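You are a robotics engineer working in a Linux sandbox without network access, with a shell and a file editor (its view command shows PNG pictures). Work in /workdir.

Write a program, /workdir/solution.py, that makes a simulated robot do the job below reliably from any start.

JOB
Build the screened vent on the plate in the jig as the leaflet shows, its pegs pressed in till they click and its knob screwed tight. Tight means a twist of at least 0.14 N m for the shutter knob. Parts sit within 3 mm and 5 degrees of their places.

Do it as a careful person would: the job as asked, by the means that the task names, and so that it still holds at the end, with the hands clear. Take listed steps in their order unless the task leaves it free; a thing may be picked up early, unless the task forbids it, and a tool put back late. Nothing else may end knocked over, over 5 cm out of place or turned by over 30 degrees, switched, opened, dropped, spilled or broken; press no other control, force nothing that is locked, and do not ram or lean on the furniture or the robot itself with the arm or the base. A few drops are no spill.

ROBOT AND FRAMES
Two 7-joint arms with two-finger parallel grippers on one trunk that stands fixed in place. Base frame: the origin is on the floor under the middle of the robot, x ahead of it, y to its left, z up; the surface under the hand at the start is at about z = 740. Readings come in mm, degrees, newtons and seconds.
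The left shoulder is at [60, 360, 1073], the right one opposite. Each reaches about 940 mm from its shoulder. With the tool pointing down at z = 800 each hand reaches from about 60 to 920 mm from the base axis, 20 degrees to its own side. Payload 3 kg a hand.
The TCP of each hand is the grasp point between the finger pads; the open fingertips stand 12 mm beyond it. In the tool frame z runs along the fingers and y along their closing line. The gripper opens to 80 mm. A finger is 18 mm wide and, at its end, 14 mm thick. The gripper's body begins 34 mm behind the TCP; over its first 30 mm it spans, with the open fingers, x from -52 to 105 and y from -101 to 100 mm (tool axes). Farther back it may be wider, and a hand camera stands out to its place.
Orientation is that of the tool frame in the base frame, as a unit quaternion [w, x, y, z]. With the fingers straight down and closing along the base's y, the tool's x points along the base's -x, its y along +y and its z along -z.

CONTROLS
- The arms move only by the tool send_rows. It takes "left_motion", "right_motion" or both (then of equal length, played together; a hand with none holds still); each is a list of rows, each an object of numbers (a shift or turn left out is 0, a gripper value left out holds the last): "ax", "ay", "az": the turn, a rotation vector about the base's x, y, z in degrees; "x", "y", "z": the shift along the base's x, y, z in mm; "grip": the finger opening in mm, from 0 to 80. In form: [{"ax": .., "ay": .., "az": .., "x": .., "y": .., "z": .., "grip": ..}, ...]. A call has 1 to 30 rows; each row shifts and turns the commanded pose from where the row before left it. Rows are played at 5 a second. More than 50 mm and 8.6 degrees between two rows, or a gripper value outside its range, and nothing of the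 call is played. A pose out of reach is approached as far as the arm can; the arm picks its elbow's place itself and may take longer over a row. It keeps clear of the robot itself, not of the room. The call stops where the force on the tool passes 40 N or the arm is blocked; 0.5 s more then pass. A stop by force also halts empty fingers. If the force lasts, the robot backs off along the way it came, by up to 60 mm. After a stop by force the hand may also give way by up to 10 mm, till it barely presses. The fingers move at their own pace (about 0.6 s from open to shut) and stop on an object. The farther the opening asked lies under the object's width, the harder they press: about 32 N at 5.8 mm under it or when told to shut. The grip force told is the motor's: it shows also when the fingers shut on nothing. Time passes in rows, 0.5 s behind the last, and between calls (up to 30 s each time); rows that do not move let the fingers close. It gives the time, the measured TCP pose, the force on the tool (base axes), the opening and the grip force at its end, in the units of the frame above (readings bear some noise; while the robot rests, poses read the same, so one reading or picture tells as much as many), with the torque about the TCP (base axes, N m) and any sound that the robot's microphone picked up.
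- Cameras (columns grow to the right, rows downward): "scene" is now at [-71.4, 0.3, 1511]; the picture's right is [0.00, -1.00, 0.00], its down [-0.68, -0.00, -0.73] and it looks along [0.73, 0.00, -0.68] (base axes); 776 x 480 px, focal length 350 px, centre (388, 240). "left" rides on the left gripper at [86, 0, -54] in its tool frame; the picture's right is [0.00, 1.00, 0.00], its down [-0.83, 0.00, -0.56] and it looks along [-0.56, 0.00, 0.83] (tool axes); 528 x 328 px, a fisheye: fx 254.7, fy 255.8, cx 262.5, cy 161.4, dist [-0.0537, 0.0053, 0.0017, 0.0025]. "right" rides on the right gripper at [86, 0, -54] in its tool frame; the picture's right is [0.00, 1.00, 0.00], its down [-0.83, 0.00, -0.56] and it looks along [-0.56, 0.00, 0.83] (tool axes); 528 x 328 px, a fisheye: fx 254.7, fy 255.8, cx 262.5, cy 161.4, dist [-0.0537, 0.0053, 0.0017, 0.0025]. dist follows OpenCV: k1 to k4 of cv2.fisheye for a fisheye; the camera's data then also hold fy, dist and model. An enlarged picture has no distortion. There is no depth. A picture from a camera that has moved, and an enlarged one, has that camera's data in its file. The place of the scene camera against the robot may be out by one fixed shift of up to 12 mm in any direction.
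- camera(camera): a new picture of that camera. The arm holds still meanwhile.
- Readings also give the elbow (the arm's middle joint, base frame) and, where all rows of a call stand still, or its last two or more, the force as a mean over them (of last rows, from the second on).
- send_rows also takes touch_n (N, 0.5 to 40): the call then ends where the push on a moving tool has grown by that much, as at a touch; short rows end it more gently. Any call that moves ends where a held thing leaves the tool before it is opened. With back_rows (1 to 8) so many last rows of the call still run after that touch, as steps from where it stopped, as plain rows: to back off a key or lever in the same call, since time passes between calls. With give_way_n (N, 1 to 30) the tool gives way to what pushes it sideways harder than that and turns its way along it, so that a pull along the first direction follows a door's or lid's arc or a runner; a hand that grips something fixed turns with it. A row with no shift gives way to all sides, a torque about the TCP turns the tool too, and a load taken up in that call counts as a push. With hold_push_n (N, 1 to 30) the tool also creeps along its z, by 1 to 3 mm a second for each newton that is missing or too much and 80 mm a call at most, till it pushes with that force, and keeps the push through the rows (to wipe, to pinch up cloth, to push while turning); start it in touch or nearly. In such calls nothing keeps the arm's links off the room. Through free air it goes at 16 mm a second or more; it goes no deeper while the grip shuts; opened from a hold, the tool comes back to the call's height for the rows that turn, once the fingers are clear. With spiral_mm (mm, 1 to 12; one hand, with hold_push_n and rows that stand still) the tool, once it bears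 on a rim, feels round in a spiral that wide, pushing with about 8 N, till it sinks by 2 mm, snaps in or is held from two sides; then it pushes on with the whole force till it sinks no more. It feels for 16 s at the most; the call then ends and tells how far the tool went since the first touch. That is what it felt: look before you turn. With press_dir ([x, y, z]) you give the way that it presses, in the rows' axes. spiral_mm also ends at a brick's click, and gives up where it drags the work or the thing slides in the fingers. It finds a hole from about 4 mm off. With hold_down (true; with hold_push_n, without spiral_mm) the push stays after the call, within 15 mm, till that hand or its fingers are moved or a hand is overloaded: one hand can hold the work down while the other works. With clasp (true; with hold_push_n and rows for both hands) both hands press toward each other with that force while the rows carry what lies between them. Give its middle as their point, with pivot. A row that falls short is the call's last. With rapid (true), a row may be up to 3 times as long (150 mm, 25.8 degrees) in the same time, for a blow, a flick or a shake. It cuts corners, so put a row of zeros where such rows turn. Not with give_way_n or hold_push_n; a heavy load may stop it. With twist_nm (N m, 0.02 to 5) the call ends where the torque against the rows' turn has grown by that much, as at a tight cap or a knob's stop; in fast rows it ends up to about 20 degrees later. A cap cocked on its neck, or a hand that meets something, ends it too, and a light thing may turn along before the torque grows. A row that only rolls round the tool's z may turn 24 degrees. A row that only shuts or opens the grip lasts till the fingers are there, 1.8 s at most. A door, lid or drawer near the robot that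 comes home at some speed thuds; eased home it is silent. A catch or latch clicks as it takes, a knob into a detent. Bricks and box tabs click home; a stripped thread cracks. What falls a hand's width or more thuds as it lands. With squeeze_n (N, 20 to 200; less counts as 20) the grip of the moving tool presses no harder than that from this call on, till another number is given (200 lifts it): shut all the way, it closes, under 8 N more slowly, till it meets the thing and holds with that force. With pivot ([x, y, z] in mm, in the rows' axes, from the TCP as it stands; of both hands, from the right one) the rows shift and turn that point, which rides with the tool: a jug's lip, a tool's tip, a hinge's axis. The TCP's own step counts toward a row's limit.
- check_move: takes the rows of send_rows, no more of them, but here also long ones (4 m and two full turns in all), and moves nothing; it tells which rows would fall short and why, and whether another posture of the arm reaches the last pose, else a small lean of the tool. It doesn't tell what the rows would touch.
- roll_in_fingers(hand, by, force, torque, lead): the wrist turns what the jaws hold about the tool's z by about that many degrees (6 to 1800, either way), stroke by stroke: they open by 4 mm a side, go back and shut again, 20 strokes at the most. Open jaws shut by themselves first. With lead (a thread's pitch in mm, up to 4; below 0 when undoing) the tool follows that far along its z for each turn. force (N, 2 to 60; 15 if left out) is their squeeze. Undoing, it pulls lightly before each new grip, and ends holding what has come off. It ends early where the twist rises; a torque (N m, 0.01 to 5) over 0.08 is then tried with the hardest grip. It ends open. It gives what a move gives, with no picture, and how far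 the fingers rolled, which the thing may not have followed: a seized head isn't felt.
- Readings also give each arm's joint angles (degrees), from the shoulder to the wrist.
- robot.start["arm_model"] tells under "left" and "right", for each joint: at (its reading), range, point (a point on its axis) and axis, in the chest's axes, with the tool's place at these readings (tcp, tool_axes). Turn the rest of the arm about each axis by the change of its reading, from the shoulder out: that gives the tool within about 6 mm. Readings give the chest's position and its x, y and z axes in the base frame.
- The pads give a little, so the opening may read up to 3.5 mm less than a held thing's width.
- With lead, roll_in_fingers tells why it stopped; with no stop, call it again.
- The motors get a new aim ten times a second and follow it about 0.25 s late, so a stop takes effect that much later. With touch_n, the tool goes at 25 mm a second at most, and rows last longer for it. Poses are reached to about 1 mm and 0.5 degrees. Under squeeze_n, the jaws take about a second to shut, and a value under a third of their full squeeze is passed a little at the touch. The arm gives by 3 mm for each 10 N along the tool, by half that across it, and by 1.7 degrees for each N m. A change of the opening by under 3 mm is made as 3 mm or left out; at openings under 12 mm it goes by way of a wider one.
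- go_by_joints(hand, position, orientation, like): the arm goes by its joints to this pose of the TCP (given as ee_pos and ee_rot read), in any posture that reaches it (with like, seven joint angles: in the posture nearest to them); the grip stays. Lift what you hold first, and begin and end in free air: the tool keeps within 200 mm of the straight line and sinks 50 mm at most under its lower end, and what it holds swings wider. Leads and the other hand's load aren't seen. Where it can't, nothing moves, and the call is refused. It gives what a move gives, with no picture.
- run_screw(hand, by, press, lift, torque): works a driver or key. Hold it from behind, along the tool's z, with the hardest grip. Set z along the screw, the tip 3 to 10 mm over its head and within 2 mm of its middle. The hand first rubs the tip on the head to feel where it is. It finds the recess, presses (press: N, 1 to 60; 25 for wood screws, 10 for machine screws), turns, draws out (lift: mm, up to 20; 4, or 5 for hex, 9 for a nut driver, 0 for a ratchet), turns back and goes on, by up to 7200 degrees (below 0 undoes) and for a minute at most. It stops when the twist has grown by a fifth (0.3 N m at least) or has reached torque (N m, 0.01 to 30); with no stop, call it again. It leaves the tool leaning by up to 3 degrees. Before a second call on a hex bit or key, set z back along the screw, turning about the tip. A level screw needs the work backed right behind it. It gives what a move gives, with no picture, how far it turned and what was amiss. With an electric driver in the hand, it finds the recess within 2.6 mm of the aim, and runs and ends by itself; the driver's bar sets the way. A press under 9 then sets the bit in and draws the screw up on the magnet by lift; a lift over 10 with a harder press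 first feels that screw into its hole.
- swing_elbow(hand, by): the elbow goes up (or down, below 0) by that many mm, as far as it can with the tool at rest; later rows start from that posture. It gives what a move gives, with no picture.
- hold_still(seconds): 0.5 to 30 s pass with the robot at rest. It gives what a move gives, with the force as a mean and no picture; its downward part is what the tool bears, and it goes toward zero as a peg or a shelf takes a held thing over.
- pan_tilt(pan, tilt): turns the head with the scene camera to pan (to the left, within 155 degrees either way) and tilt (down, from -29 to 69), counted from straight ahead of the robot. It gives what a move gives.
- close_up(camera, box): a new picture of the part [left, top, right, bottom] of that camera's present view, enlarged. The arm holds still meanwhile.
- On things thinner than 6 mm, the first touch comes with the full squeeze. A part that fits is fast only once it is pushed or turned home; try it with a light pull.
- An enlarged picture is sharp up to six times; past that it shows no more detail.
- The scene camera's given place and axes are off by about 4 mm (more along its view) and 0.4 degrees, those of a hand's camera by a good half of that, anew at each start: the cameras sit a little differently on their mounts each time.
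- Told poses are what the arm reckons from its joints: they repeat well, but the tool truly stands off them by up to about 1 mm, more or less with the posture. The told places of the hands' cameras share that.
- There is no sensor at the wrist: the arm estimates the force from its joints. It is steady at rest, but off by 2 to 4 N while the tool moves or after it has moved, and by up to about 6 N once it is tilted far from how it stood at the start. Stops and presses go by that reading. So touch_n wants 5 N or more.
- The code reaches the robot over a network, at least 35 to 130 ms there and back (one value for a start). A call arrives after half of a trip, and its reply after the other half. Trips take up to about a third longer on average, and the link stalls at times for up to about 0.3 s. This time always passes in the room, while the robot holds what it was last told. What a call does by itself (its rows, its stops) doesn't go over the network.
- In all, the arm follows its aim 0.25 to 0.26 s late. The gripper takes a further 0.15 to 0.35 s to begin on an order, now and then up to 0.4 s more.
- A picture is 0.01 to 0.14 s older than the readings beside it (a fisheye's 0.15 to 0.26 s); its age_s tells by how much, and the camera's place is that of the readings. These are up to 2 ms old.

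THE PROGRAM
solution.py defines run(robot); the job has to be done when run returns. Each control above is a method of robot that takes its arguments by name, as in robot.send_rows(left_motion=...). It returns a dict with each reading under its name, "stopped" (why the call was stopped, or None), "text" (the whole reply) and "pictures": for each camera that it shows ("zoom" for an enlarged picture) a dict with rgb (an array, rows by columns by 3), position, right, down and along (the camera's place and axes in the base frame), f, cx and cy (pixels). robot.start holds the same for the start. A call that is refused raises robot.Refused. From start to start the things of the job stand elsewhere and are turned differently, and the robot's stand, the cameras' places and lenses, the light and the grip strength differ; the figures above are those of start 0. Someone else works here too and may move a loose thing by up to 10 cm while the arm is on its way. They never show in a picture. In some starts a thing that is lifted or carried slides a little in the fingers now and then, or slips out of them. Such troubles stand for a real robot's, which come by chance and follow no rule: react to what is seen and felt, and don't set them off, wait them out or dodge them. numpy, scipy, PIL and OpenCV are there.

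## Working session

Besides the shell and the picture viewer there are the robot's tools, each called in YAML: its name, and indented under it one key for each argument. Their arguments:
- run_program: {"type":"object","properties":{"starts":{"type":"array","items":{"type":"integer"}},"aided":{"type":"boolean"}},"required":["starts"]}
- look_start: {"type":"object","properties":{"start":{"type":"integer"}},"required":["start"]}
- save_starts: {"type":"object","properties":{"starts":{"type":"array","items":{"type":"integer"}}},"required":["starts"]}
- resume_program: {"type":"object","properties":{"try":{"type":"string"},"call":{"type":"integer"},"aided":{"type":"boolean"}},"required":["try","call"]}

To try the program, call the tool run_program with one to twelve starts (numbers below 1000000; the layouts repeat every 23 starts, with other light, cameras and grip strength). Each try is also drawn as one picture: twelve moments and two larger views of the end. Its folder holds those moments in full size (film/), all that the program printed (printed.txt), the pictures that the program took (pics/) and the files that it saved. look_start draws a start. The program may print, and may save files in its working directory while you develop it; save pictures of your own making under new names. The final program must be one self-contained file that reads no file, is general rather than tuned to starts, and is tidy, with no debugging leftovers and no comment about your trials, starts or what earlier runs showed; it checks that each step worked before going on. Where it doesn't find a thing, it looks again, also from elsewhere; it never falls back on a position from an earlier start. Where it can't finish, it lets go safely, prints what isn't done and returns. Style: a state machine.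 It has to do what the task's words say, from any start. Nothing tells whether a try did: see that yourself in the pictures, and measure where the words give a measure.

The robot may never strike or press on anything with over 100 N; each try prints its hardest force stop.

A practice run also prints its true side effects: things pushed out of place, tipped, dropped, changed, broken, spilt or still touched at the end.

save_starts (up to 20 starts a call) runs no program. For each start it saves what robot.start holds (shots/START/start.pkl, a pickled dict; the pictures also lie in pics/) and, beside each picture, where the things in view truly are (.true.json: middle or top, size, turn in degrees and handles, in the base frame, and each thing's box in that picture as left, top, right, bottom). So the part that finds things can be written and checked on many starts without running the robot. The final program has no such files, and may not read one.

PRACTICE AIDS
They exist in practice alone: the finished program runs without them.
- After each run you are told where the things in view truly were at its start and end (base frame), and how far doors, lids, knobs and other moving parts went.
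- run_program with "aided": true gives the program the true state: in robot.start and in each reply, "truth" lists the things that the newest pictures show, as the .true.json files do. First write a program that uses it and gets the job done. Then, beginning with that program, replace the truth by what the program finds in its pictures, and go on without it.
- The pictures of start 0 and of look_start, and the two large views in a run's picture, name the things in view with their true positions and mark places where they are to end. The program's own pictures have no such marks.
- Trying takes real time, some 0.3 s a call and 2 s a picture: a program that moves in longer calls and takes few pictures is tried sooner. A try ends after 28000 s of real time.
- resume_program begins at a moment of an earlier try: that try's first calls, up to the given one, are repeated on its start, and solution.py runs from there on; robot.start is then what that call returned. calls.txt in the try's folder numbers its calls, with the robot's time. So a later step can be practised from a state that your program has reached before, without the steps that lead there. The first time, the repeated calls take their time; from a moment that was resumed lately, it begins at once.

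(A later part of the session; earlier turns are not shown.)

```bash
cd /workdir && cat src/e_bench.py
```

```text
# ---------------------------------------------------------------- what stands on the bench

TABLE_HEIGHT = 740.0
TABLE = Boxes.spanning((250, 1400, -900, 900, 640, TABLE_HEIGHT))
HEADROOM = Boxes.spanning((250, 1400, -900, 900, 640, TABLE_HEIGHT + 28))
FIRST_VIEW, SECOND_VIEW = {"slant": 28}, {"slant": 11, "aside": 0.25}
WORK_MIDDLE, WORK_HALF = np.array([700, 0, TABLE_HEIGHT]), np.array([310, 580])


class Habit(NamedTuple):
    """How a shape lies: its stances as (height, tilt), the yaws that look different, the least score of a true fit,
    and the heights of what it is looked for on, besides the table."""
    stances: tuple
    yaws: range
    least_score: float
    perches: tuple = ()


HABITS = {
    JIG: Habit(((PLATE_HIGH, 0),), range(-90, 90, 3), 0.5),
    RACK: Habit(((0, 0),), range(0, 180, 3), 0.35),
    STAND: Habit(((0, 0),), range(0, 180, 3), 0.3),
    LEAFLET: Habit(((0, 0),), range(-30, 31, 3), 0.2),
    SCREEN: Habit(((0, 0), (14, 0)), range(0, 180, 3), 0.55, (28,)),
    SHUTTER: Habit(((0, 0), (10, 0)), range(0, 180, 3), 0.42, (28,)),
    GUIDE: Habit(((0, 0),), range(0, 180, 3), 0.37, (14, 35)),
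    KNOB: Habit(((0, 0), (11, 80)), range(0, 360, 15), 0.45, (14, 28, 42)),
    PEG: Habit(((8, 82),), range(0, 360, 10), 0.36, (14, 28, 42)),
}


def lying(shape, place, yaw, stance=0):
    """The pose of a shape that lies on the table."""
    height, tilt = HABITS[shape].stances[stance]
    return pose((*place[:2], TABLE_HEIGHT + height), turn(Z * yaw) @ turn(Y * tilt))


def laid_flat(shape, t):
    """The most similar pose in which the shape lies on the table."""
    poses = [lying(shape, t[:3, 3], heading(t[:3, 1]) - 90, stance) for stance in range(len(HABITS[shape].stances))]
    return min(poses, key=lambda flat: apart(flat, t)[1])


def square(middle, half):
    return middle + np.array([(a * half, b * half, 0) for a in SIDES for b in SIDES])


def spot(shape, view, middle, half, cell, blockers, count, perched=True):
    """The likeliest poses of a shape that lies within an area, on the table or on top of the blockers."""
    habit, found = HABITS[shape], []
    tops = blockers.corners()[..., 2].max(1, initial=0) - TABLE_HEIGHT
    for floor in (0, *habit.perches * perched):
        perches = blockers[np.abs(tops - floor) <= 7]
        if floor and not (perches.distance(middle) < 1.5 * max(half) + 30).any():
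            continue
        for stance, (_, tilt) in enumerate(habit.stances[:1] if floor else habit.stances):
            yaws = habit.yaws if tilt or not shape.turned else (0,)
            poses = [raised(lying(shape, (0, 0), yaw, stance), floor) for yaw in yaws]
            level = apply(poses[0], shape.boxes.middle[0])[2] if shape is not LEAFLET else TABLE_HEIGHT + 50
            found += [(score, t) for score, t in
                      detect(shape, view, poses, middle, half, level, cell, blockers[tops > floor + 7], count)
                      if not floor or (perches.distance(t[:3, 3]) < 20).any()]
    return sorted(found, key=lambda entry: -entry[0])[:count]


def settle(shape, start, views, blockers):
    """Fits a shape that lies level or leans on something, whichever way round."""
    level = pose(start[:3, 3], laid_flat(shape, start)[:3, :3])
    levels = [level, turned(level, Z * 180, level[:3, 3])] if shape is GUIDE else [level]
    flat = best_of(fit(shape, t, views, blockers, (5, 5, 3, 0, 0, 5)) for t in levels)
    if shape in (JIG, RACK, STAND):
        return flat
    leans = ([(0, -20, 11), (0, 0, 0), (0, 11, 0), (0, 22, 0), (0, 33, 0)] if shape is PEG else
             itertools.product((-6, 0, 6), (-7, 0, 7), [0]))
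    starts = [raised(flat.pose @ pose(rotation=turn((roll, pitch, 0))), lift) for roll, pitch, lift in leans]
    leaning_fit = best_of(fit(shape, t, views, blockers) for t in [start, *starts])
    return flat if flat.score > leaning_fit.score - 0.04 else leaning_fit


def sightings(shape, starts, views, blockers, strictness):
    """The fits from the starts that can be believed, best first. A peg is also no darker than what is around it."""
    def pale(t):
        view, points = views[0], apply(t, np.outer([-31, -27, -23, -19, -15, -2, -1, 0, 1, 2], Z))
        shades = sample(view.shade.mean(2), view.project(points)[None])[0, view.shows(points, blockers)]
        return len(shades) > 3 and np.percentile(shades, 25) > 0.8 * np.percentile(view.shade.mean(2), 60)

    fits = [settle(shape, t, views, blockers) for t in starts]
    return sorted((found for found in fits if found.score > strictness * HABITS[shape].least_score
                   and (shape is not PEG or pale(found.pose))), key=lambda found: -found.score)


class Thing:
    """A shape at a pose, which is rough until it has been seen from close by and does not count while it is missing.

    A part is started once it is on its seat, and built in once it sits right. Misses counts the grasps that failed.
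    """

    def __init__(self, shape, t=None):
        self.shape, self.pose, self.rough, self.missing = shape, t, True, t is None
        self.started, self.built_in, self.misses, self.vain_searches = False, False, 0, 0

    @property
    def strictness(self):
        """A thing that stays missing may be one that shows poorly, so less is asked of its fit."""
        return 0.9 ** np.clip(self.vain_searches, 1, 3)

    @property
    def boxes(self):
        return self.shape.boxes.at(self.pose)

    @property
    def corners(self):
        return self.boxes.corners().reshape(-1, 3)

    @property
    def middle(self):
        return self.corners.mean(0)

    def put(self, t):
        """Takes the pose; a turned part's frame is spun so that its y axis is level."""
        level = np.cross(Z, t[:3, 2])
        if self.shape.turned and np.linalg.norm(level) > 0.2:
            t = pose(t[:3, 3], np.column_stack([np.cross(unit(level), t[:3, 2]), unit(level), t[:3, 2]]))
        self.pose = t


class Bench:
    """The things on the bench, and the looking that finds them."""

    def __init__(self, link):
        self.link, self.things = link, []
        self.hands = [Hand(link, "left"), Hand(link, "right")]
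        self.scene_camera = camera_pose(link.lenses["scene"])
        self.scene_shift = np.zeros(3)

    def all(self, shape):
        return [thing for thing in self.things if thing.shape is shape and not thing.missing]

    def standing(self, without):
        held = [hand.part for hand in self.hands]
        return [thing for thing in self.things if not thing.missing and thing not in (*without, *held)]

    def loose(self, near=None, within=0):
        """The parts that lie about; or those within a distance of a given part, nearest first."""
        parts = [part for part in self.standing([near]) if part.shape in PARTS and not part.started]
        if near is None:
            return parts
        gaps = {part: near.shape.boxes.clearance(near.pose, part.boxes, within)[0] for part in parts}
        return sorted((part for part in parts if gaps[part] < within), key=gaps.get)

    def boxes(self, *without):
        return sum((thing.boxes for thing in self.standing(without)), NOTHING)

    def blockers(self, *without):
        """The boxes that are known to block the sight."""
        return sum((thing.shape.screens.at(thing.pose) if len(thing.shape.screens) else thing.boxes
                    for thing in self.standing(without) if not thing.rough), NOTHING)

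    def has_room(self, thing, t, slack):
        """Whether a thing could be at a pose without sinking into the table or into what is known to stand there."""
        twins = [other.middle for other in self.all(thing.shape) if other is not thing and not other.rough]
        return (thing.shape.boxes.clearance(t, self.blockers(thing) + TABLE)[0] > -slack
                and all(np.linalg.norm(middle - Thing(thing.shape, t).middle) > 9 for middle in twins))

    def park(self, hand, unwind=False):
        if apart(hand.aim, hand.home)[0] > 20:
            try:
                hand.travel(hand.home, self.boxes() + HEADROOM)
            except OutOfReach:
                hand.move(raised(hand.aim, max(hand.home[2, 3] - hand.aim[2, 3], 0)))
                unwind = True
        if unwind or hand.wound_up:
            hand.unwind()

    def travel(self, hand, target):
        """Brings a hand to a pose over the bench, with the other one out of the way."""
        self.park(next(other for other in self.hands if other is not hand))
        if hand.wound_up:
            self.park(hand)
        try:
            hand.travel(target, self.boxes() + HEADROOM)
        except OutOfReach:
            self.park(hand, unwind=True)
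            hand.travel(target, self.boxes() + HEADROOM)

    def nearest_hand(self, point):
        return min(self.hands, key=lambda hand: np.linalg.norm(point - hand.shoulder))

    def look_down(self, point, half, slant=22, aside=0.0):
        """A view from above of a square about the point, which lies at that slant and aside from the tool's z."""
        hand = self.nearest_hand(point)
        toward, obstacles = hand.outward(point), self.boxes() + HEADROOM
        first_lean = np.clip((np.linalg.norm((point - hand.shoulder)[:2]) - 500) / 10, 0, 30)
        for extra, less, more in itertools.product((0, 35, 70), (0, 10, 20), (0, -8, 8, -16)):
            rotation = leaning(toward + 180 + 20 * hand.sign, first_lean + more, toward)
            back = -rotation @ turn(-Y * (slant - less)) @ Z + aside * hand.sign * direction(toward + 90)
            eye = point + (max(190.0, 2.1 * half) + extra) * back
            target = pose(eye - rotation @ CAMERA_MOUNT[:3, 3], rotation)
            if np.isfinite(hand.strain(target)[0]) and hand_boxes(80).clearance(target, obstacles)[0] > 13:
                break
        if hand.gap < 70:
            hand.grip(80)
        self.travel(hand, target)
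        return hand.look(square(point, half))

    def measure(self, thing, guess=None):
        """Looks from two sides at a thing, where it was last seen or is guessed to be; tells whether it is there."""
        shape, blockers = thing.shape, self.blockers(thing)
        scope = (70, 70) if shape is STAND else (25, 25) if shape.turned else (35, 35)
        views, starts = [], [thing.pose if guess is None else guess]
        for way, strictness, slack in ((FIRST_VIEW, 1.0, 14), (SECOND_VIEW, 0.93, 6)):
            views.append(self.look_down(Thing(shape, starts[0]).middle, shape.radius + 15, **way))
            starts += [t for _, t in spot(shape, views[-1], starts[0][:3, 3], scope, 2 - shape.turned, blockers, 4)]
            seen = [found for found in sightings(shape, starts, views, blockers, strictness * thing.strictness)
                    if self.has_room(thing, found.pose, slack)]
            log('   seen', len(views), fmt(seen[0]) if seen else None, truth(shape.name, (seen[0].pose if seen else starts[0])[:3, 3]))
            if not seen:
                return False
            starts = [found.pose for found in seen[:2]]
        thing.put(starts[0])
        thing.rough = thing.missing = False
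        level = laid_flat(shape, thing.pose)
        if thing.pose[2, 3] - level[2, 3] < 2.8 and apart(level, thing.pose)[1] < 0.5:
            thing.put(fit(shape, level, views, blockers, (3, 3, 0, 0, 0, 2)).pose)
        return True

    def locate(self, thing):
        thing.started = False
        if not self.measure(thing):
            raise Trouble(f"the {thing.shape.name} is no longer where it was")

    def scene_view(self, middle, half):
        for hand in self.hands:
            self.park(hand)
        corners = middle + np.array([(a * half[0], b * half[1], 0) for a in SIDES for b in SIDES])
        picture = self.link.zoom("scene", shifted(self.scene_camera, self.scene_shift), corners)
        return View(picture, shifted(camera_pose(picture), self.scene_shift))

    def guesses(self, shape, views, count):
        """Likely places of a shape in the scene camera's views, given with the areas that they cover; best first."""
        small, blockers, found, kept = shape.turned, self.boxes(), [], []
        tilt = 4 if shape in (SHUTTER, PEG) else 0
        for view, middle, half in views:
            for score, t in spot(shape, view, middle, half, 1.5 if small else 3, blockers, 5 if small else 70, False):
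                better = fit(shape, t, [view], blockers, (6, 6, 0, tilt, tilt, 5), 2.5 if small else 6)
                found.append((score * better.score, better.pose))
        for _, t in sorted(found, key=lambda entry: -entry[0]):
            if (all(apart(t, other)[0] > 0.6 * shape.radius for other in kept)
                    and (shape in (SCREEN, SHUTTER, STAND) or shape.boxes.clearance(t, blockers)[0] > -9)):
                kept.append(t)
        return kept[:count]

    def overview(self):
        return [(self.scene_view(WORK_MIDDLE, WORK_HALF), WORK_MIDDLE, WORK_HALF)]

    def tiles(self):
        half = WORK_HALF / (2, 4)
        middles = [WORK_MIDDLE + (a * half[0], b * half[1], 0) for a in SIDES for b in (-3, -1, 1, 3)]
        return [(self.scene_view(middle, half + 20), middle, half + 5) for middle in middles]

    def sweep(self, thing):
        """Searches the bench with the hands' cameras, outward from where the thing was last seen; gives its guesses."""
        shape, around = thing.shape, WORK_MIDDLE if thing.pose is None else thing.middle
        nudge = 35 * direction(140 * thing.vain_searches) * (thing.vain_searches > 0)
        places = [nudge + (x, y, TABLE_HEIGHT + 10) for x in (430, 590, 750, 900) for y in range(-510, 511, 170)]
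        for place in sorted(places, key=lambda place: np.linalg.norm(place - around)):
            view, blockers = self.look_down(place, 75 + shape.radius), self.blockers()
            starts = [t for _, t in spot(shape, view, place, (90, 90), 1.2 if shape.turned else 2.5, blockers, 5)]
            yield from (found.pose for found in sightings(shape, starts, [view], blockers, thing.strictness))

    def search(self, shape):
        """Looks for the things of a shape that are missing: first with the head, then with the hands."""
        wanted = [thing for thing in self.things if thing.shape is shape and thing.missing]
        if not wanted:
            return
        guesses = self.guesses(shape, self.tiles() if shape.turned else self.overview(), len(wanted) + 3)
        for guess in itertools.chain(guesses, self.sweep(wanted[0])):
            known = any(np.linalg.norm(other.middle - Thing(shape, guess).middle) < 14 for other in self.all(shape))
            if not known and self.measure(wanted[0], guess):
                wanted.pop(0)
            if not wanted:
                return
        for thing in wanted:
            thing.vain_searches += 1

    def take_stock(self, doubtful):
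        """Measures anew the parts that may have moved, and searches for all that are missing."""
        for part in doubtful:
            part.rough = True
        for part in doubtful:
            part.missing = not self.measure(part)
        for shape in PARTS:
            self.search(shape)

    def survey(self):
        """Finds the fixtures and the parts. The jig, seen from close by, tells how far the head's camera is out."""
        def guess(shape, middle=WORK_MIDDLE, half=WORK_HALF):
            poses = self.guesses(shape, [(view, middle, half)], 1)
            if not poses:
                raise Trouble(f"the {shape.name} was not found")
            self.things.append(Thing(shape, poses[0]))
            return self.things[-1]

        self.things, self.scene_shift = [], np.zeros(3)
        view = self.scene_view(WORK_MIDDLE, WORK_HALF)
        jig, rack, screen, _ = (guess(shape) for shape in (JIG, RACK, SCREEN, SHUTTER))
        stand, rough_place = guess(STAND, screen.middle, (110, 110)), jig.pose[:3, 3]
        guess(LEAFLET, rough_place + 160 * X, (110, 220))
        if not (self.measure(jig) or any(self.measure(jig, t) for t in self.sweep(jig))):
            raise Trouble("the jig was not found")
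        self.scene_shift = np.clip(jig.pose[:3, 3] - rough_place, -30, 30) * [1, 1, 0]
        for thing in self.things[1:]:
            thing.pose = shifted(thing.pose, self.scene_shift)
        self.measure(rack)
        self.take_stock(self.loose())
        self.measure(stand)
        self.things += [Thing(shape) for shape in (GUIDE, GUIDE, KNOB, PEG, PEG, PEG, PEG)]
        self.take_stock([])
```

```bash
cd /workdir && cat src/h_job.py
```

```text
# ---------------------------------------------------------------- the job

POCKET_DEEP, SHUTTER_BACK = 5.5, 1.2
PEG_STARTED, PRESS_FORCE = 14.0, 33.0
STUD_TOP, KNOB_STARTED, THREAD_PITCH, STROKE, TWIST = SHUTTER_THICK + STUD_HIGH, 5.5, 1.0, 100.0, 0.3
MOST_VISITS = 12


class State(enum.Enum):
    SURVEY = "finding the jig"
    SCREEN = "the screen"
    SHUTTER = "the shutter"
    CLEAR = "clearing the room round the jig"
    FAR_GUIDE = "the far guide"
    NEAR_GUIDE = "the near guide"
    PEGS = "the pegs"
    KNOB = "the knob"
    TIGHTEN = "tightening the knob"
    CHECK = "the last check"
    DONE = "done"


class Seat:
    """Where a part belongs in the jig's frame, turned by any of the yaws, and the part that was last put there."""

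    def __init__(self, shape, place, yaws):
        self.shape, self.place, self.yaws = shape, np.array(place, float), yaws
        self.part, self.presses, self.clicked = None, 0, False

    @property
    def started(self):
        return bool(self.part and self.part.started)

    def goals(self, plate, shift=(0, 0, 0), tips=(0,)):
        """Poses in which the part may be let go, with their costs; it may be tipped outward where reach asks for it."""
        lift = self.shape.boxes.half[0, 1] * np.sin(np.radians(tips))
        return [(plate @ pose(self.place + shift + Z * up, turn(Y * -tip) @ turn(Z * yaw)), 0.55 * tip)
                for yaw in self.yaws for tip, up in zip(tips, lift)]

    def offsets(self, t):
        """How far the corners of a long part, or the origin of a round one, lie from the seat at pose t."""
        marks = self.shape.boxes.corners()[0] * (not self.shape.turned)
        return min((apply(t, marks) - apply(seat, marks) for seat, _ in self.goals(np.eye(4))), key=np.linalg.norm)


def seated_fit(shape, place, last, views, blockers, level):
    """Fits a part on its seat, from the seat's place and the part's last pose; like edges may lie close together."""
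    if shape.turned:
        return best_of(fit(shape, pose((x, y, place[2] + up)), views, blockers, (3, 3, 4, 0, 0, 0))
                       for x, y in (place[:2], last[:2, 3]) for up in range(0, 25, 4))
    if level:
        return best_of(fit(shape, last @ pose(X * by), views, blockers, (3, 3, 1, 0, 0, 1)) for by in range(-32, 33, 4))
    found = settle(shape, last, views, blockers)
    if shape is not SCREEN:
        return found
    rim = pose((*found.pose[:2, 3], place[2] + POCKET_DEEP / 2), turn(Z * heading(found.pose[:3, 0])))
    return best_of([found, *(fit(shape, rim @ pose((by, 0, up), turn(Y * pitch)), views, blockers, (3, 3, 2, 2, 2, 2), 2)
                             for by in np.arange(-10, 11, 2.5) for up, pitch in ((-2.7, 0), (0, -2), (0, 2), (2.7, 0)))])


class Job:
    """The steps of the job. Each does a piece of work, or sees that it is done, and gives the next state."""

    def __init__(self, robot):
        self.bench = Bench(Link(robot))
        self.handling = Handling(self.bench)
        self.screen = Seat(SCREEN, (0, 0, -POCKET_DEEP), (90, -90))
        self.shutter = Seat(SHUTTER, (0, 0, 0), (90, -90))
        self.far_guide, self.near_guide = Seat(GUIDE, (GUIDE_X, 0, 0), (-90,)), Seat(GUIDE, (-GUIDE_X, 0, 0), (90,))
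        self.pegs = [Seat(PEG, (a * HOLE_X, b * HOLE_Y, GUIDE_THICK + PEG_HEAD / 2), range(0, 360, 10))
                     for a in (1, -1) for b in SIDES]
        self.knob = Seat(KNOB, (0, 0, SHUTTER_THICK), (0,))

    @property
    def jig(self):
        return self.bench.all(JIG)[0]

    def see_plate(self, views):
        """The plate's pose as it appears in the views; once the guides hide much of it, they help to tell."""
        guides = [seat.part for seat in (self.far_guide, self.near_guide) if seat.part and seat.part.built_in]
        shape, fitted = (JIG_WITH_GUIDES, guides) if len(guides) == 2 else (JIG, [])
        found = fit(shape, self.jig.pose, views, self.bench.blockers(self.jig, *fitted), (3, 3, 2, 0, 0, 0.3))
        return found.pose if found.score > 0.25 else self.jig.pose

    def holds(self, seat, limits, shift=(0, 0, 0), level=False):
        """Looks whether the part that was put on a seat sits there, within the limits along the plate's axes.

        It also notes whether the part is at least started. A part that is held down is known to be level.
        """
        part = seat.part
        if part is None:
            return False
        views = [self.bench.look_down(apply(self.jig.pose, seat.place), max(seat.shape.radius + 30, 70), **way)
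                 for way in (FIRST_VIEW, SECOND_VIEW)]
        plate = self.see_plate(views)
        last = plate @ inverse(self.jig.pose) @ part.pose
        found = seated_fit(seat.shape, apply(plate, seat.place), last, views, self.bench.blockers(part), level)
        offsets = np.abs(seat.offsets(inverse(plate) @ found.pose) - shift).max(0)
        log('holds', fmt(found), offsets.round(1), 'plate', (plate - self.jig.pose)[:3, 3].round(1), truth(seat.shape.name, found.pose[:3, 3]))
        part.started = (found.score > 0.8 * HABITS[seat.shape].least_score
                        and np.all(offsets < (12, 28 if level else 12, 26)))
        part.built_in = part.started and np.all(offsets < limits)
        if part.started:
            part.pose, part.rough, part.missing = self.jig.pose @ inverse(plate) @ found.pose, False, False
        if part.built_in and not seat.shape.turned:
            height = apply(self.jig.pose, seat.place)[2]
            part.pose = pose((*part.pose[:2, 3], height), turn(Z * heading(part.pose[:3, 0])))
        return part.built_in

    def bring(self, seat, grasps, goals):
        """Fetches the handiest part for a seat; gives the plan."""
        def handiness(part):
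            plan = self.handling.plan_direct(part, grasps, goals, self.handling.endings(part, grasps, goals))
            return plan.cost, part.middle[0]

        parts = [part for part in self.bench.all(seat.shape) if not part.built_in]
        if not parts:
            raise Trouble(f"a {seat.shape.name} is missing")
        return self.handling.fetch(min(parts, key=handiness) if len(parts) > 1 else parts[0], grasps, goals)

    def hover(self, plan, height, tolerance):
        """Holds the part at a height over its goal."""
        self.bench.travel(plan.hand, raised(plan.goal @ plan.hand.grasp, 25))
        self.handling.line_up(plan.hand, self.jig, raised(inverse(self.jig.pose) @ plan.goal, height), tolerance)

    def leave(self, seat, plan):
        for other in (self.far_guide, self.near_guide, *self.pegs):
            if other.part is plan.hand.part:
                other.part = None
        seat.part, seat.presses, seat.clicked = plan.hand.part, 0, False
        seat.part.started = True
        self.handling.let_go(plan.hand, plan.opening)

    def survey(self):
        for hand in self.bench.hands:
            self.bench.park(hand)
            hand.calibrate()
        self.bench.survey()
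        return State.SCREEN

    def point_at(self, point, without, height):
        """Brings shut fingers to a height over a point; gives the hand."""
        plan = self.handling.plan_at(pose(point), pointing_poses(), without)
        hand, tool = plan.hand, plan.goal @ plan.grasp
        self.bench.travel(hand, raised(tool, height + 15))
        hand.grip(0)
        hand.correct(raised(tool, height), 5)
        return hand

    def rub_screen_in(self):
        """Slides a screen that rests on the pocket's rim to the middle, under a light finger."""
        part = self.screen.part
        lack = (self.jig.pose[:3, 3] - part.middle) * [1, 1, 0]
        hand = self.point_at(apply(part.pose, Z * SCREEN_THICK), [part], 8)
        hand.move(raised(hand.aim, -18), 1.5, touch_n=6)
        hand.move(raised(hand.aim, -1.5), 1.5)
        hand.move(shifted(hand.aim, lack + unit(lack)), 1.0)
        log('dragged', fmt(hand.tool), hand.reading('contact_force'), truth('screen'))
        hand.rub(2.5 * X, 2.5 * Y, 1.5)
        log('rubbed', fmt(hand.tool), hand.reading('contact_force'), truth('screen'))
        hand.move(raised(hand.aim, HOVER), 12)
        part.pose = shifted(part.pose, lack)
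        self.screen.presses += 1

    def fit_screen(self):
        """The screen's height shows poorly; the more often it has been rubbed in, the less is asked of that."""
        if self.holds(self.screen, (1.6, 1.6, min(2.4 + self.screen.presses, 5.5))):
            return State.SHUTTER
        if self.screen.started and self.screen.presses < 6:
            self.rub_screen_in()
            return State.SCREEN
        plan = self.bring(self.screen, bar_grasps(SCREEN, (3.2,)), self.screen.goals(self.jig.pose, Z * 4.3))
        self.hover(plan, 6, 0.8)
        self.handling.lower(plan.hand, plan.goal[2, 3])
        plan.hand.rub(2.2 * X, 2.2 * Y, 3)
        self.leave(self.screen, plan)
        return State.SCREEN

    def fit_shutter(self):
        """The shutter goes down a little toward the robot, which leaves more room for the far guide."""
        if self.holds(self.shutter, (2.6, 6, 5.5), -2 * SHUTTER_BACK * X):
            return State.CLEAR
        goals = self.shutter.goals(self.jig.pose, -SHUTTER_BACK * X)
        plan = self.bring(self.shutter, bar_grasps(SHUTTER, (8, 6)), goals)
        self.hover(plan, 4, 0.7)
        self.handling.lower(plan.hand, plan.goal[2, 3])
        self.leave(self.shutter, plan)
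        return State.SHUTTER

    def peg_task(self, seat):
        return peg_grasps_to_insert(), seat.goals(self.jig.pose, Z * (PEG_LONG - PEG_HEAD - PEG_STARTED))

    def knob_task(self):
        return round_grasps(20, 31, range(-30, 31, 10)), [
            (self.jig.pose @ pose(self.knob.place + Z * KNOB_STARTED, turn(Z * yaw)), 0) for yaw in range(0, 360, 45)]

    def clear(self):
        """Small parts beside the jig are moved away while the hand can still get at them."""
        self.bench.take_stock([])
        for part in self.bench.all(PEG) + self.bench.all(KNOB):
            if self.jig.boxes.distance(part.middle).min() < 70:
                seat = min(self.pegs, key=lambda seat: np.linalg.norm(apply(self.jig.pose, seat.place) - part.middle))
                self.handling.clear_away(part, *(self.peg_task(seat) if part.shape is PEG else self.knob_task()))
                return State.CLEAR
        return State.FAR_GUIDE

    def slide_shutter(self, height, width, to_guide=False):
        """Takes the shutter by its stud or knob and slides it to the middle, and on to the far guide if asked."""
        part, (away, along) = self.shutter.part, self.jig.pose[:3, :2].T
        grasps = round_grasps(SHUTTER_THICK + height, width, range(-30, 31, 10))
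        plan = self.handling.plan_at(part.pose, grasps, [part, self.knob.part])
        hand = plan.hand
        self.bench.travel(hand, raised(part.pose @ plan.grasp, 30))
        view = hand.look(part.boxes.grown(25).corners())
        seen = self.handling.see_thing(view, part, part.pose).pose
        middle = seen[:3, 3] + self.jig.pose[:3, 3] - part.pose[:3, 3]
        hand.grip(plan.opening)
        hand.shift(view.tool, seen @ plan.grasp, 4, touch_n=9)
        hand.grip(0)
        for _ in range(4):
            seen = self.handling.see_thing(hand.look(part.boxes.grown(25).corners()), part, seen).pose
            lack = (middle - seen[:3, 3]) @ along
            log('slide lack', round(lack, 1), truth('shutter'))
            if abs(lack) < 0.8:
                break
            before = hand.tool
            hand.move(shifted(hand.aim, lack * along), 1.5, rest=1, touch_n=12)
            seen = shifted(seen, hand.tool[:3, 3] - before[:3, 3])
        part.pose = shifted(seen, self.jig.pose[:3, 3] - middle)
        if to_guide:
            lack = (middle - seen[:3, 3]) @ away
            hand.move(shifted(hand.aim, (lack + 5.5) * away), 1.0, touch_n=8)
            part.pose = shifted(part.pose, lack * away)
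        hand.grip(plan.opening)
        hand.move(raised(hand.aim, HOVER), 12)

    def guide_task(self, seat):
        inward = -np.sign(seat.place[0])
        tips = (0, 4, 8, 11) if inward < 0 else (0,)
        return bar_grasps(GUIDE, (5.5,)), seat.goals(self.jig.pose, 0.9 * inward * X, tips)

    def take_off_stray_guide(self, seat):
        for part in self.bench.all(GUIDE):
            on_jig = self.jig.boxes.distance(part.middle).min() < 20 and part.middle[2] > self.jig.pose[2, 3]
            if on_jig and not part.built_in:
                self.handling.clear_away(part, *self.guide_task(seat))

    def put_guide(self, seat):
        plan = self.bring(seat, *self.guide_task(seat))
        hand, (across, along) = plan.hand, self.jig.pose[:3, :2].T
        self.hover(plan, 14, 0.7)
        for sway in (2.5, 3.5, 0):
            if self.handling.lower(hand, plan.goal[2, 3]) < 6:
                hand.move(shifted(hand.aim, 3.5 * np.sign(seat.place[0]) * across), 1.0, touch_n=6)
                self.leave(seat, plan)
                return
            hand.rub(sway * along, 0.2 * sway * across, 3)
        raise Trouble("the guide does not go down between the posts")

    def fit_far_guide(self):
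        if self.holds(self.far_guide, (1.8, 2, 5)):
            return State.NEAR_GUIDE
        self.take_off_stray_guide(self.far_guide)
        if not self.holds(self.shutter, (3, 7, 5.5), -2 * SHUTTER_BACK * X):
            return State.SHUTTER
        self.put_guide(self.far_guide)
        return State.FAR_GUIDE

    def fit_near_guide(self):
        if self.holds(self.near_guide, (1.8, 2, 5)):
            return State.PEGS
        self.take_off_stray_guide(self.near_guide)
        if not self.holds(self.shutter, (10, 28, 4), level=True):
            return State.SHUTTER
        self.slide_shutter(3, 6, to_guide=True)
        self.put_guide(self.near_guide)
        return State.NEAR_GUIDE

    def start_peg(self, seat):
        """Stands a peg in its hole."""
        plan = self.bring(seat, *self.peg_task(seat))
        hand, guide = plan.hand, (self.far_guide if seat.place[0] > 0 else self.near_guide).part
        self.bench.travel(hand, shifted(plan.goal @ hand.grasp, 25 * Z - 22 * plan.goal[:3, 0]))
        view = self.handling.see_held(hand, 25)
        seen = self.handling.see_thing(view, guide, guide.pose, hand).pose
        mouth = min((apply(seen, (a * HOLE_Y, GUIDE_HOLE, GUIDE_THICK)) for a in SIDES),
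                    key=lambda point: np.linalg.norm(point - plan.goal[:3, 3]))
        target = pose(mouth + Z * (PEG_TIP + 4), plan.goal[:3, :3]) @ hand.grasp
        hand.shift(view.tool, target, 8, touch_n=8)
        hand.correct(target, 2, touch_n=8)
        for sway in (2, 3.5, 0):
            if self.handling.lower(hand, mouth[2] + PEG_TIP - PEG_STARTED, 2, 3) < 5.5:
                self.leave(seat, plan)
                return
            hand.rub(sway * X, sway * Y, 2)
        raise Trouble("the peg does not find its hole")

    def press_peg(self, seat):
        """Presses a peg home with the shut fingers, and listens for the click."""
        hand = self.point_at(apply(self.jig.pose, seat.place + Z * (PEG_HEAD / 2 + 0.5)), [seat.part], 28)
        self.bench.link.heard.clear()
        hand.move(raised(hand.aim, -44), 2, touch_n=PRESS_FORCE + 2 * min(seat.presses, 2))
        log('pressed', hand.tool[:3, 3].round(1), self.bench.link.heard)
        hand.move(raised(hand.aim, HOVER), 12)
        seat.presses += 1
        seat.clicked |= bool(self.bench.link.heard & {"snap", "click"})

    def fit_pegs(self):
        """A peg counts as home when it has clicked and is down, or stays quite down under three presses."""
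        seat = next((seat for seat in self.pegs if not (seat.part and seat.part.built_in)), None)
        if seat is None:
            return State.KNOB
        if not self.holds(seat, (3, 3, 3.5 if seat.clicked else 2 if seat.presses >= 3 else 0)):
            (self.press_peg if seat.started else self.start_peg)(seat)
        return State.PEGS

    def knob_on_stud(self, height):
        """Looks how far the shutter has slid, and whether the knob is on its stud and at most that high."""
        if not self.holds(self.shutter, (3.5, 28, 4), level=True):
            raise Trouble("the shutter is not seen in its place")
        self.knob.place[:2] = apply(inverse(self.jig.pose), self.shutter.part.pose[:3, 3])[:2]
        return self.holds(self.knob, (3.5, 3.5, height))

    def fit_knob(self):
        if self.knob_on_stud(KNOB_STARTED + 3):
            return State.TIGHTEN
        plan = self.bring(self.knob, *self.knob_task())
        hand, shutter = plan.hand, self.shutter.part
        goal = pose(Z * (STUD_TOP + 3), shutter.pose[:3, :3].T @ plan.goal[:3, :3])
        self.bench.travel(hand, raised(shutter.pose @ goal @ hand.grasp, 20))
        self.handling.line_up(hand, shutter, goal, 0.6)
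        for sway in (1.5, 2.5, 3.5, 0):
            height = self.handling.lower(hand, plan.goal[2, 3], 1.0)
            if height < -4:
                break
            if height < 2.5:
                self.leave(self.knob, plan)
                return State.KNOB
            hand.rub(sway * X, sway * Y, 2.5)
        raise Trouble("the knob does not go onto the stud")

    def plan_strokes(self, knob):
        """The hand, and its grasp in the knob's frame, that can turn the knob through a whole stroke."""
        grasps, plans = round_grasps(20, 31, range(-24, 25, 6)), []
        stroke = [knob @ pose(rotation=turn(-Z * by)) for by in np.linspace(0, STROKE, 6)]
        for hand in self.bench.hands:
            costs = grasps.costs + sum(self.handling.rate(hand, grasps, self.knob.part, t) for t in stroke)
            rolls = [hand.posture(t @ grasps.tools)[3] for t in (stroke[0], stroke[-1])]
            costs[np.abs(rolls[1] - rolls[0]) > STROKE + 60] = np.inf
            i = costs.argmin()
            plans.append(Plan(costs[i], hand, grasps.tools[i], 31, grasps.openings[i], knob))
        if np.isinf(cheapest(plans).cost):
            raise Trouble("no hand can turn the knob")
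        return cheapest(plans)

    def tighten(self):
        part = self.knob.part
        plan = self.plan_strokes(pose(part.pose[:3, 3]))
        hand, axis = plan.hand, plan.goal[:3, 3]
        self.bench.travel(hand, raised(plan.goal @ plan.grasp, HOVER))
        view = hand.look(part.boxes.grown(60).corners())
        axis = self.handling.see_thing(view, part, part.pose).pose[:3, 3]
        hand.grip(plan.opening)
        hand.shift(view.tool, pose(axis) @ plan.grasp, 5, touch_n=9)
        seated, firm = self.jig.pose[2, 3] + SHUTTER_THICK, 0
        for stroke in range(45):
            start = pose((*axis[:2], max(axis[2] - stroke * THREAD_PITCH * STROKE / 360, seated))) @ plan.grasp
            hand.correct(start, 30, turn_pace=8.2)
            if apart(hand.tool, start)[0] > 1.2:
                hand.correct(start, 2)
            hand.grip(0)
            if abs(hand.gap - 30) > 3:
                raise Trouble("the fingers missed the knob")
            before, push = hand.tool, 1.5 if stroke < 4 else 0.3
            stopped = hand.follow([shifted(turned(hand.aim, -Z * STROKE * share, axis), -Z * push * share)
                                   for share in np.linspace(0.05, 1, 20)], turn_pace=7.5 if not firm else 2, 
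                                  twist_nm=TWIST if stroke < 28 else 0.7 * TWIST)
            log('stroke', stroke, round(apart(before, hand.tool)[1]), truth('knob'), truth('shutter'))
            firm = firm + 1 if stopped and (not firm or apart(before, hand.tool)[1] < 20) else 0
            hand.grip(plan.opening)
            if firm == 2:
                hand.move(raised(hand.aim, HOVER), 12)
                return State.CHECK
        raise Trouble("the knob does not get tight")

    def check(self):
        """Turning the knob slides the shutter, so that is brought back to the middle before all is looked over."""
        if not self.holds(self.shutter, (2.5, 1.6, 4), level=True):
            if not self.shutter.started:
                raise Trouble("the shutter is not seen in its place")
            self.slide_shutter(20, 31)
            return State.CHECK
        if not all(self.holds(seat, (3, 3, 3.5)) for seat in self.pegs):
            return State.PEGS
        return State.DONE if self.knob_on_stud(3.5) else State.KNOB

    def step(self, state):
        return {State.SURVEY: self.survey, State.SCREEN: self.fit_screen, State.SHUTTER: self.fit_shutter,
                State.CLEAR: self.clear, State.FAR_GUIDE: self.fit_far_guide, State.NEAR_GUIDE: self.fit_near_guide,
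                State.PEGS: self.fit_pegs, State.KNOB: self.fit_knob, State.TIGHTEN: self.tighten,
                State.CHECK: self.check}[state]()

    def regain(self):
        """After trouble: gets both hands empty and clear and looks over the loose parts; tells whether that worked."""
        for _ in range(3):
            with reported("getting clear"):
                for hand in self.bench.hands:
                    self.handling.recover(hand)
                if len(self.bench.all(JIG)) and not self.jig.rough:
                    self.bench.take_stock(self.bench.loose())
                return True
        return False

    def withdraw(self):
        for hand in self.bench.hands:
            with reported("withdrawing"):
                if hand.part:
                    self.handling.lower(hand, TABLE_HEIGHT, 3)
                    self.handling.let_go(hand, hand.gap + 8)
                self.bench.park(hand)

    def work(self, state=State.SURVEY):
        """Runs the steps; a step that makes no headway in several visits ends the job."""
        visits = collections.Counter()
        while state is not State.DONE:
            progress = state, sum(thing.built_in for thing in self.bench.things)
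            visits[progress] += 1
            if visits[progress] > MOST_VISITS:
                break
            with reported(state.value):
                state = self.step(state)
                continue
            if not self.regain():
                break
            state = State.KNOB if state is State.TIGHTEN else state
        self.withdraw()
        left = [later.value for later in State][list(State).index(state):-1]
        print("Not done: " + ", ".join(left) if left else "The vent is built.")


def run(robot):
    Job(robot).work()
```

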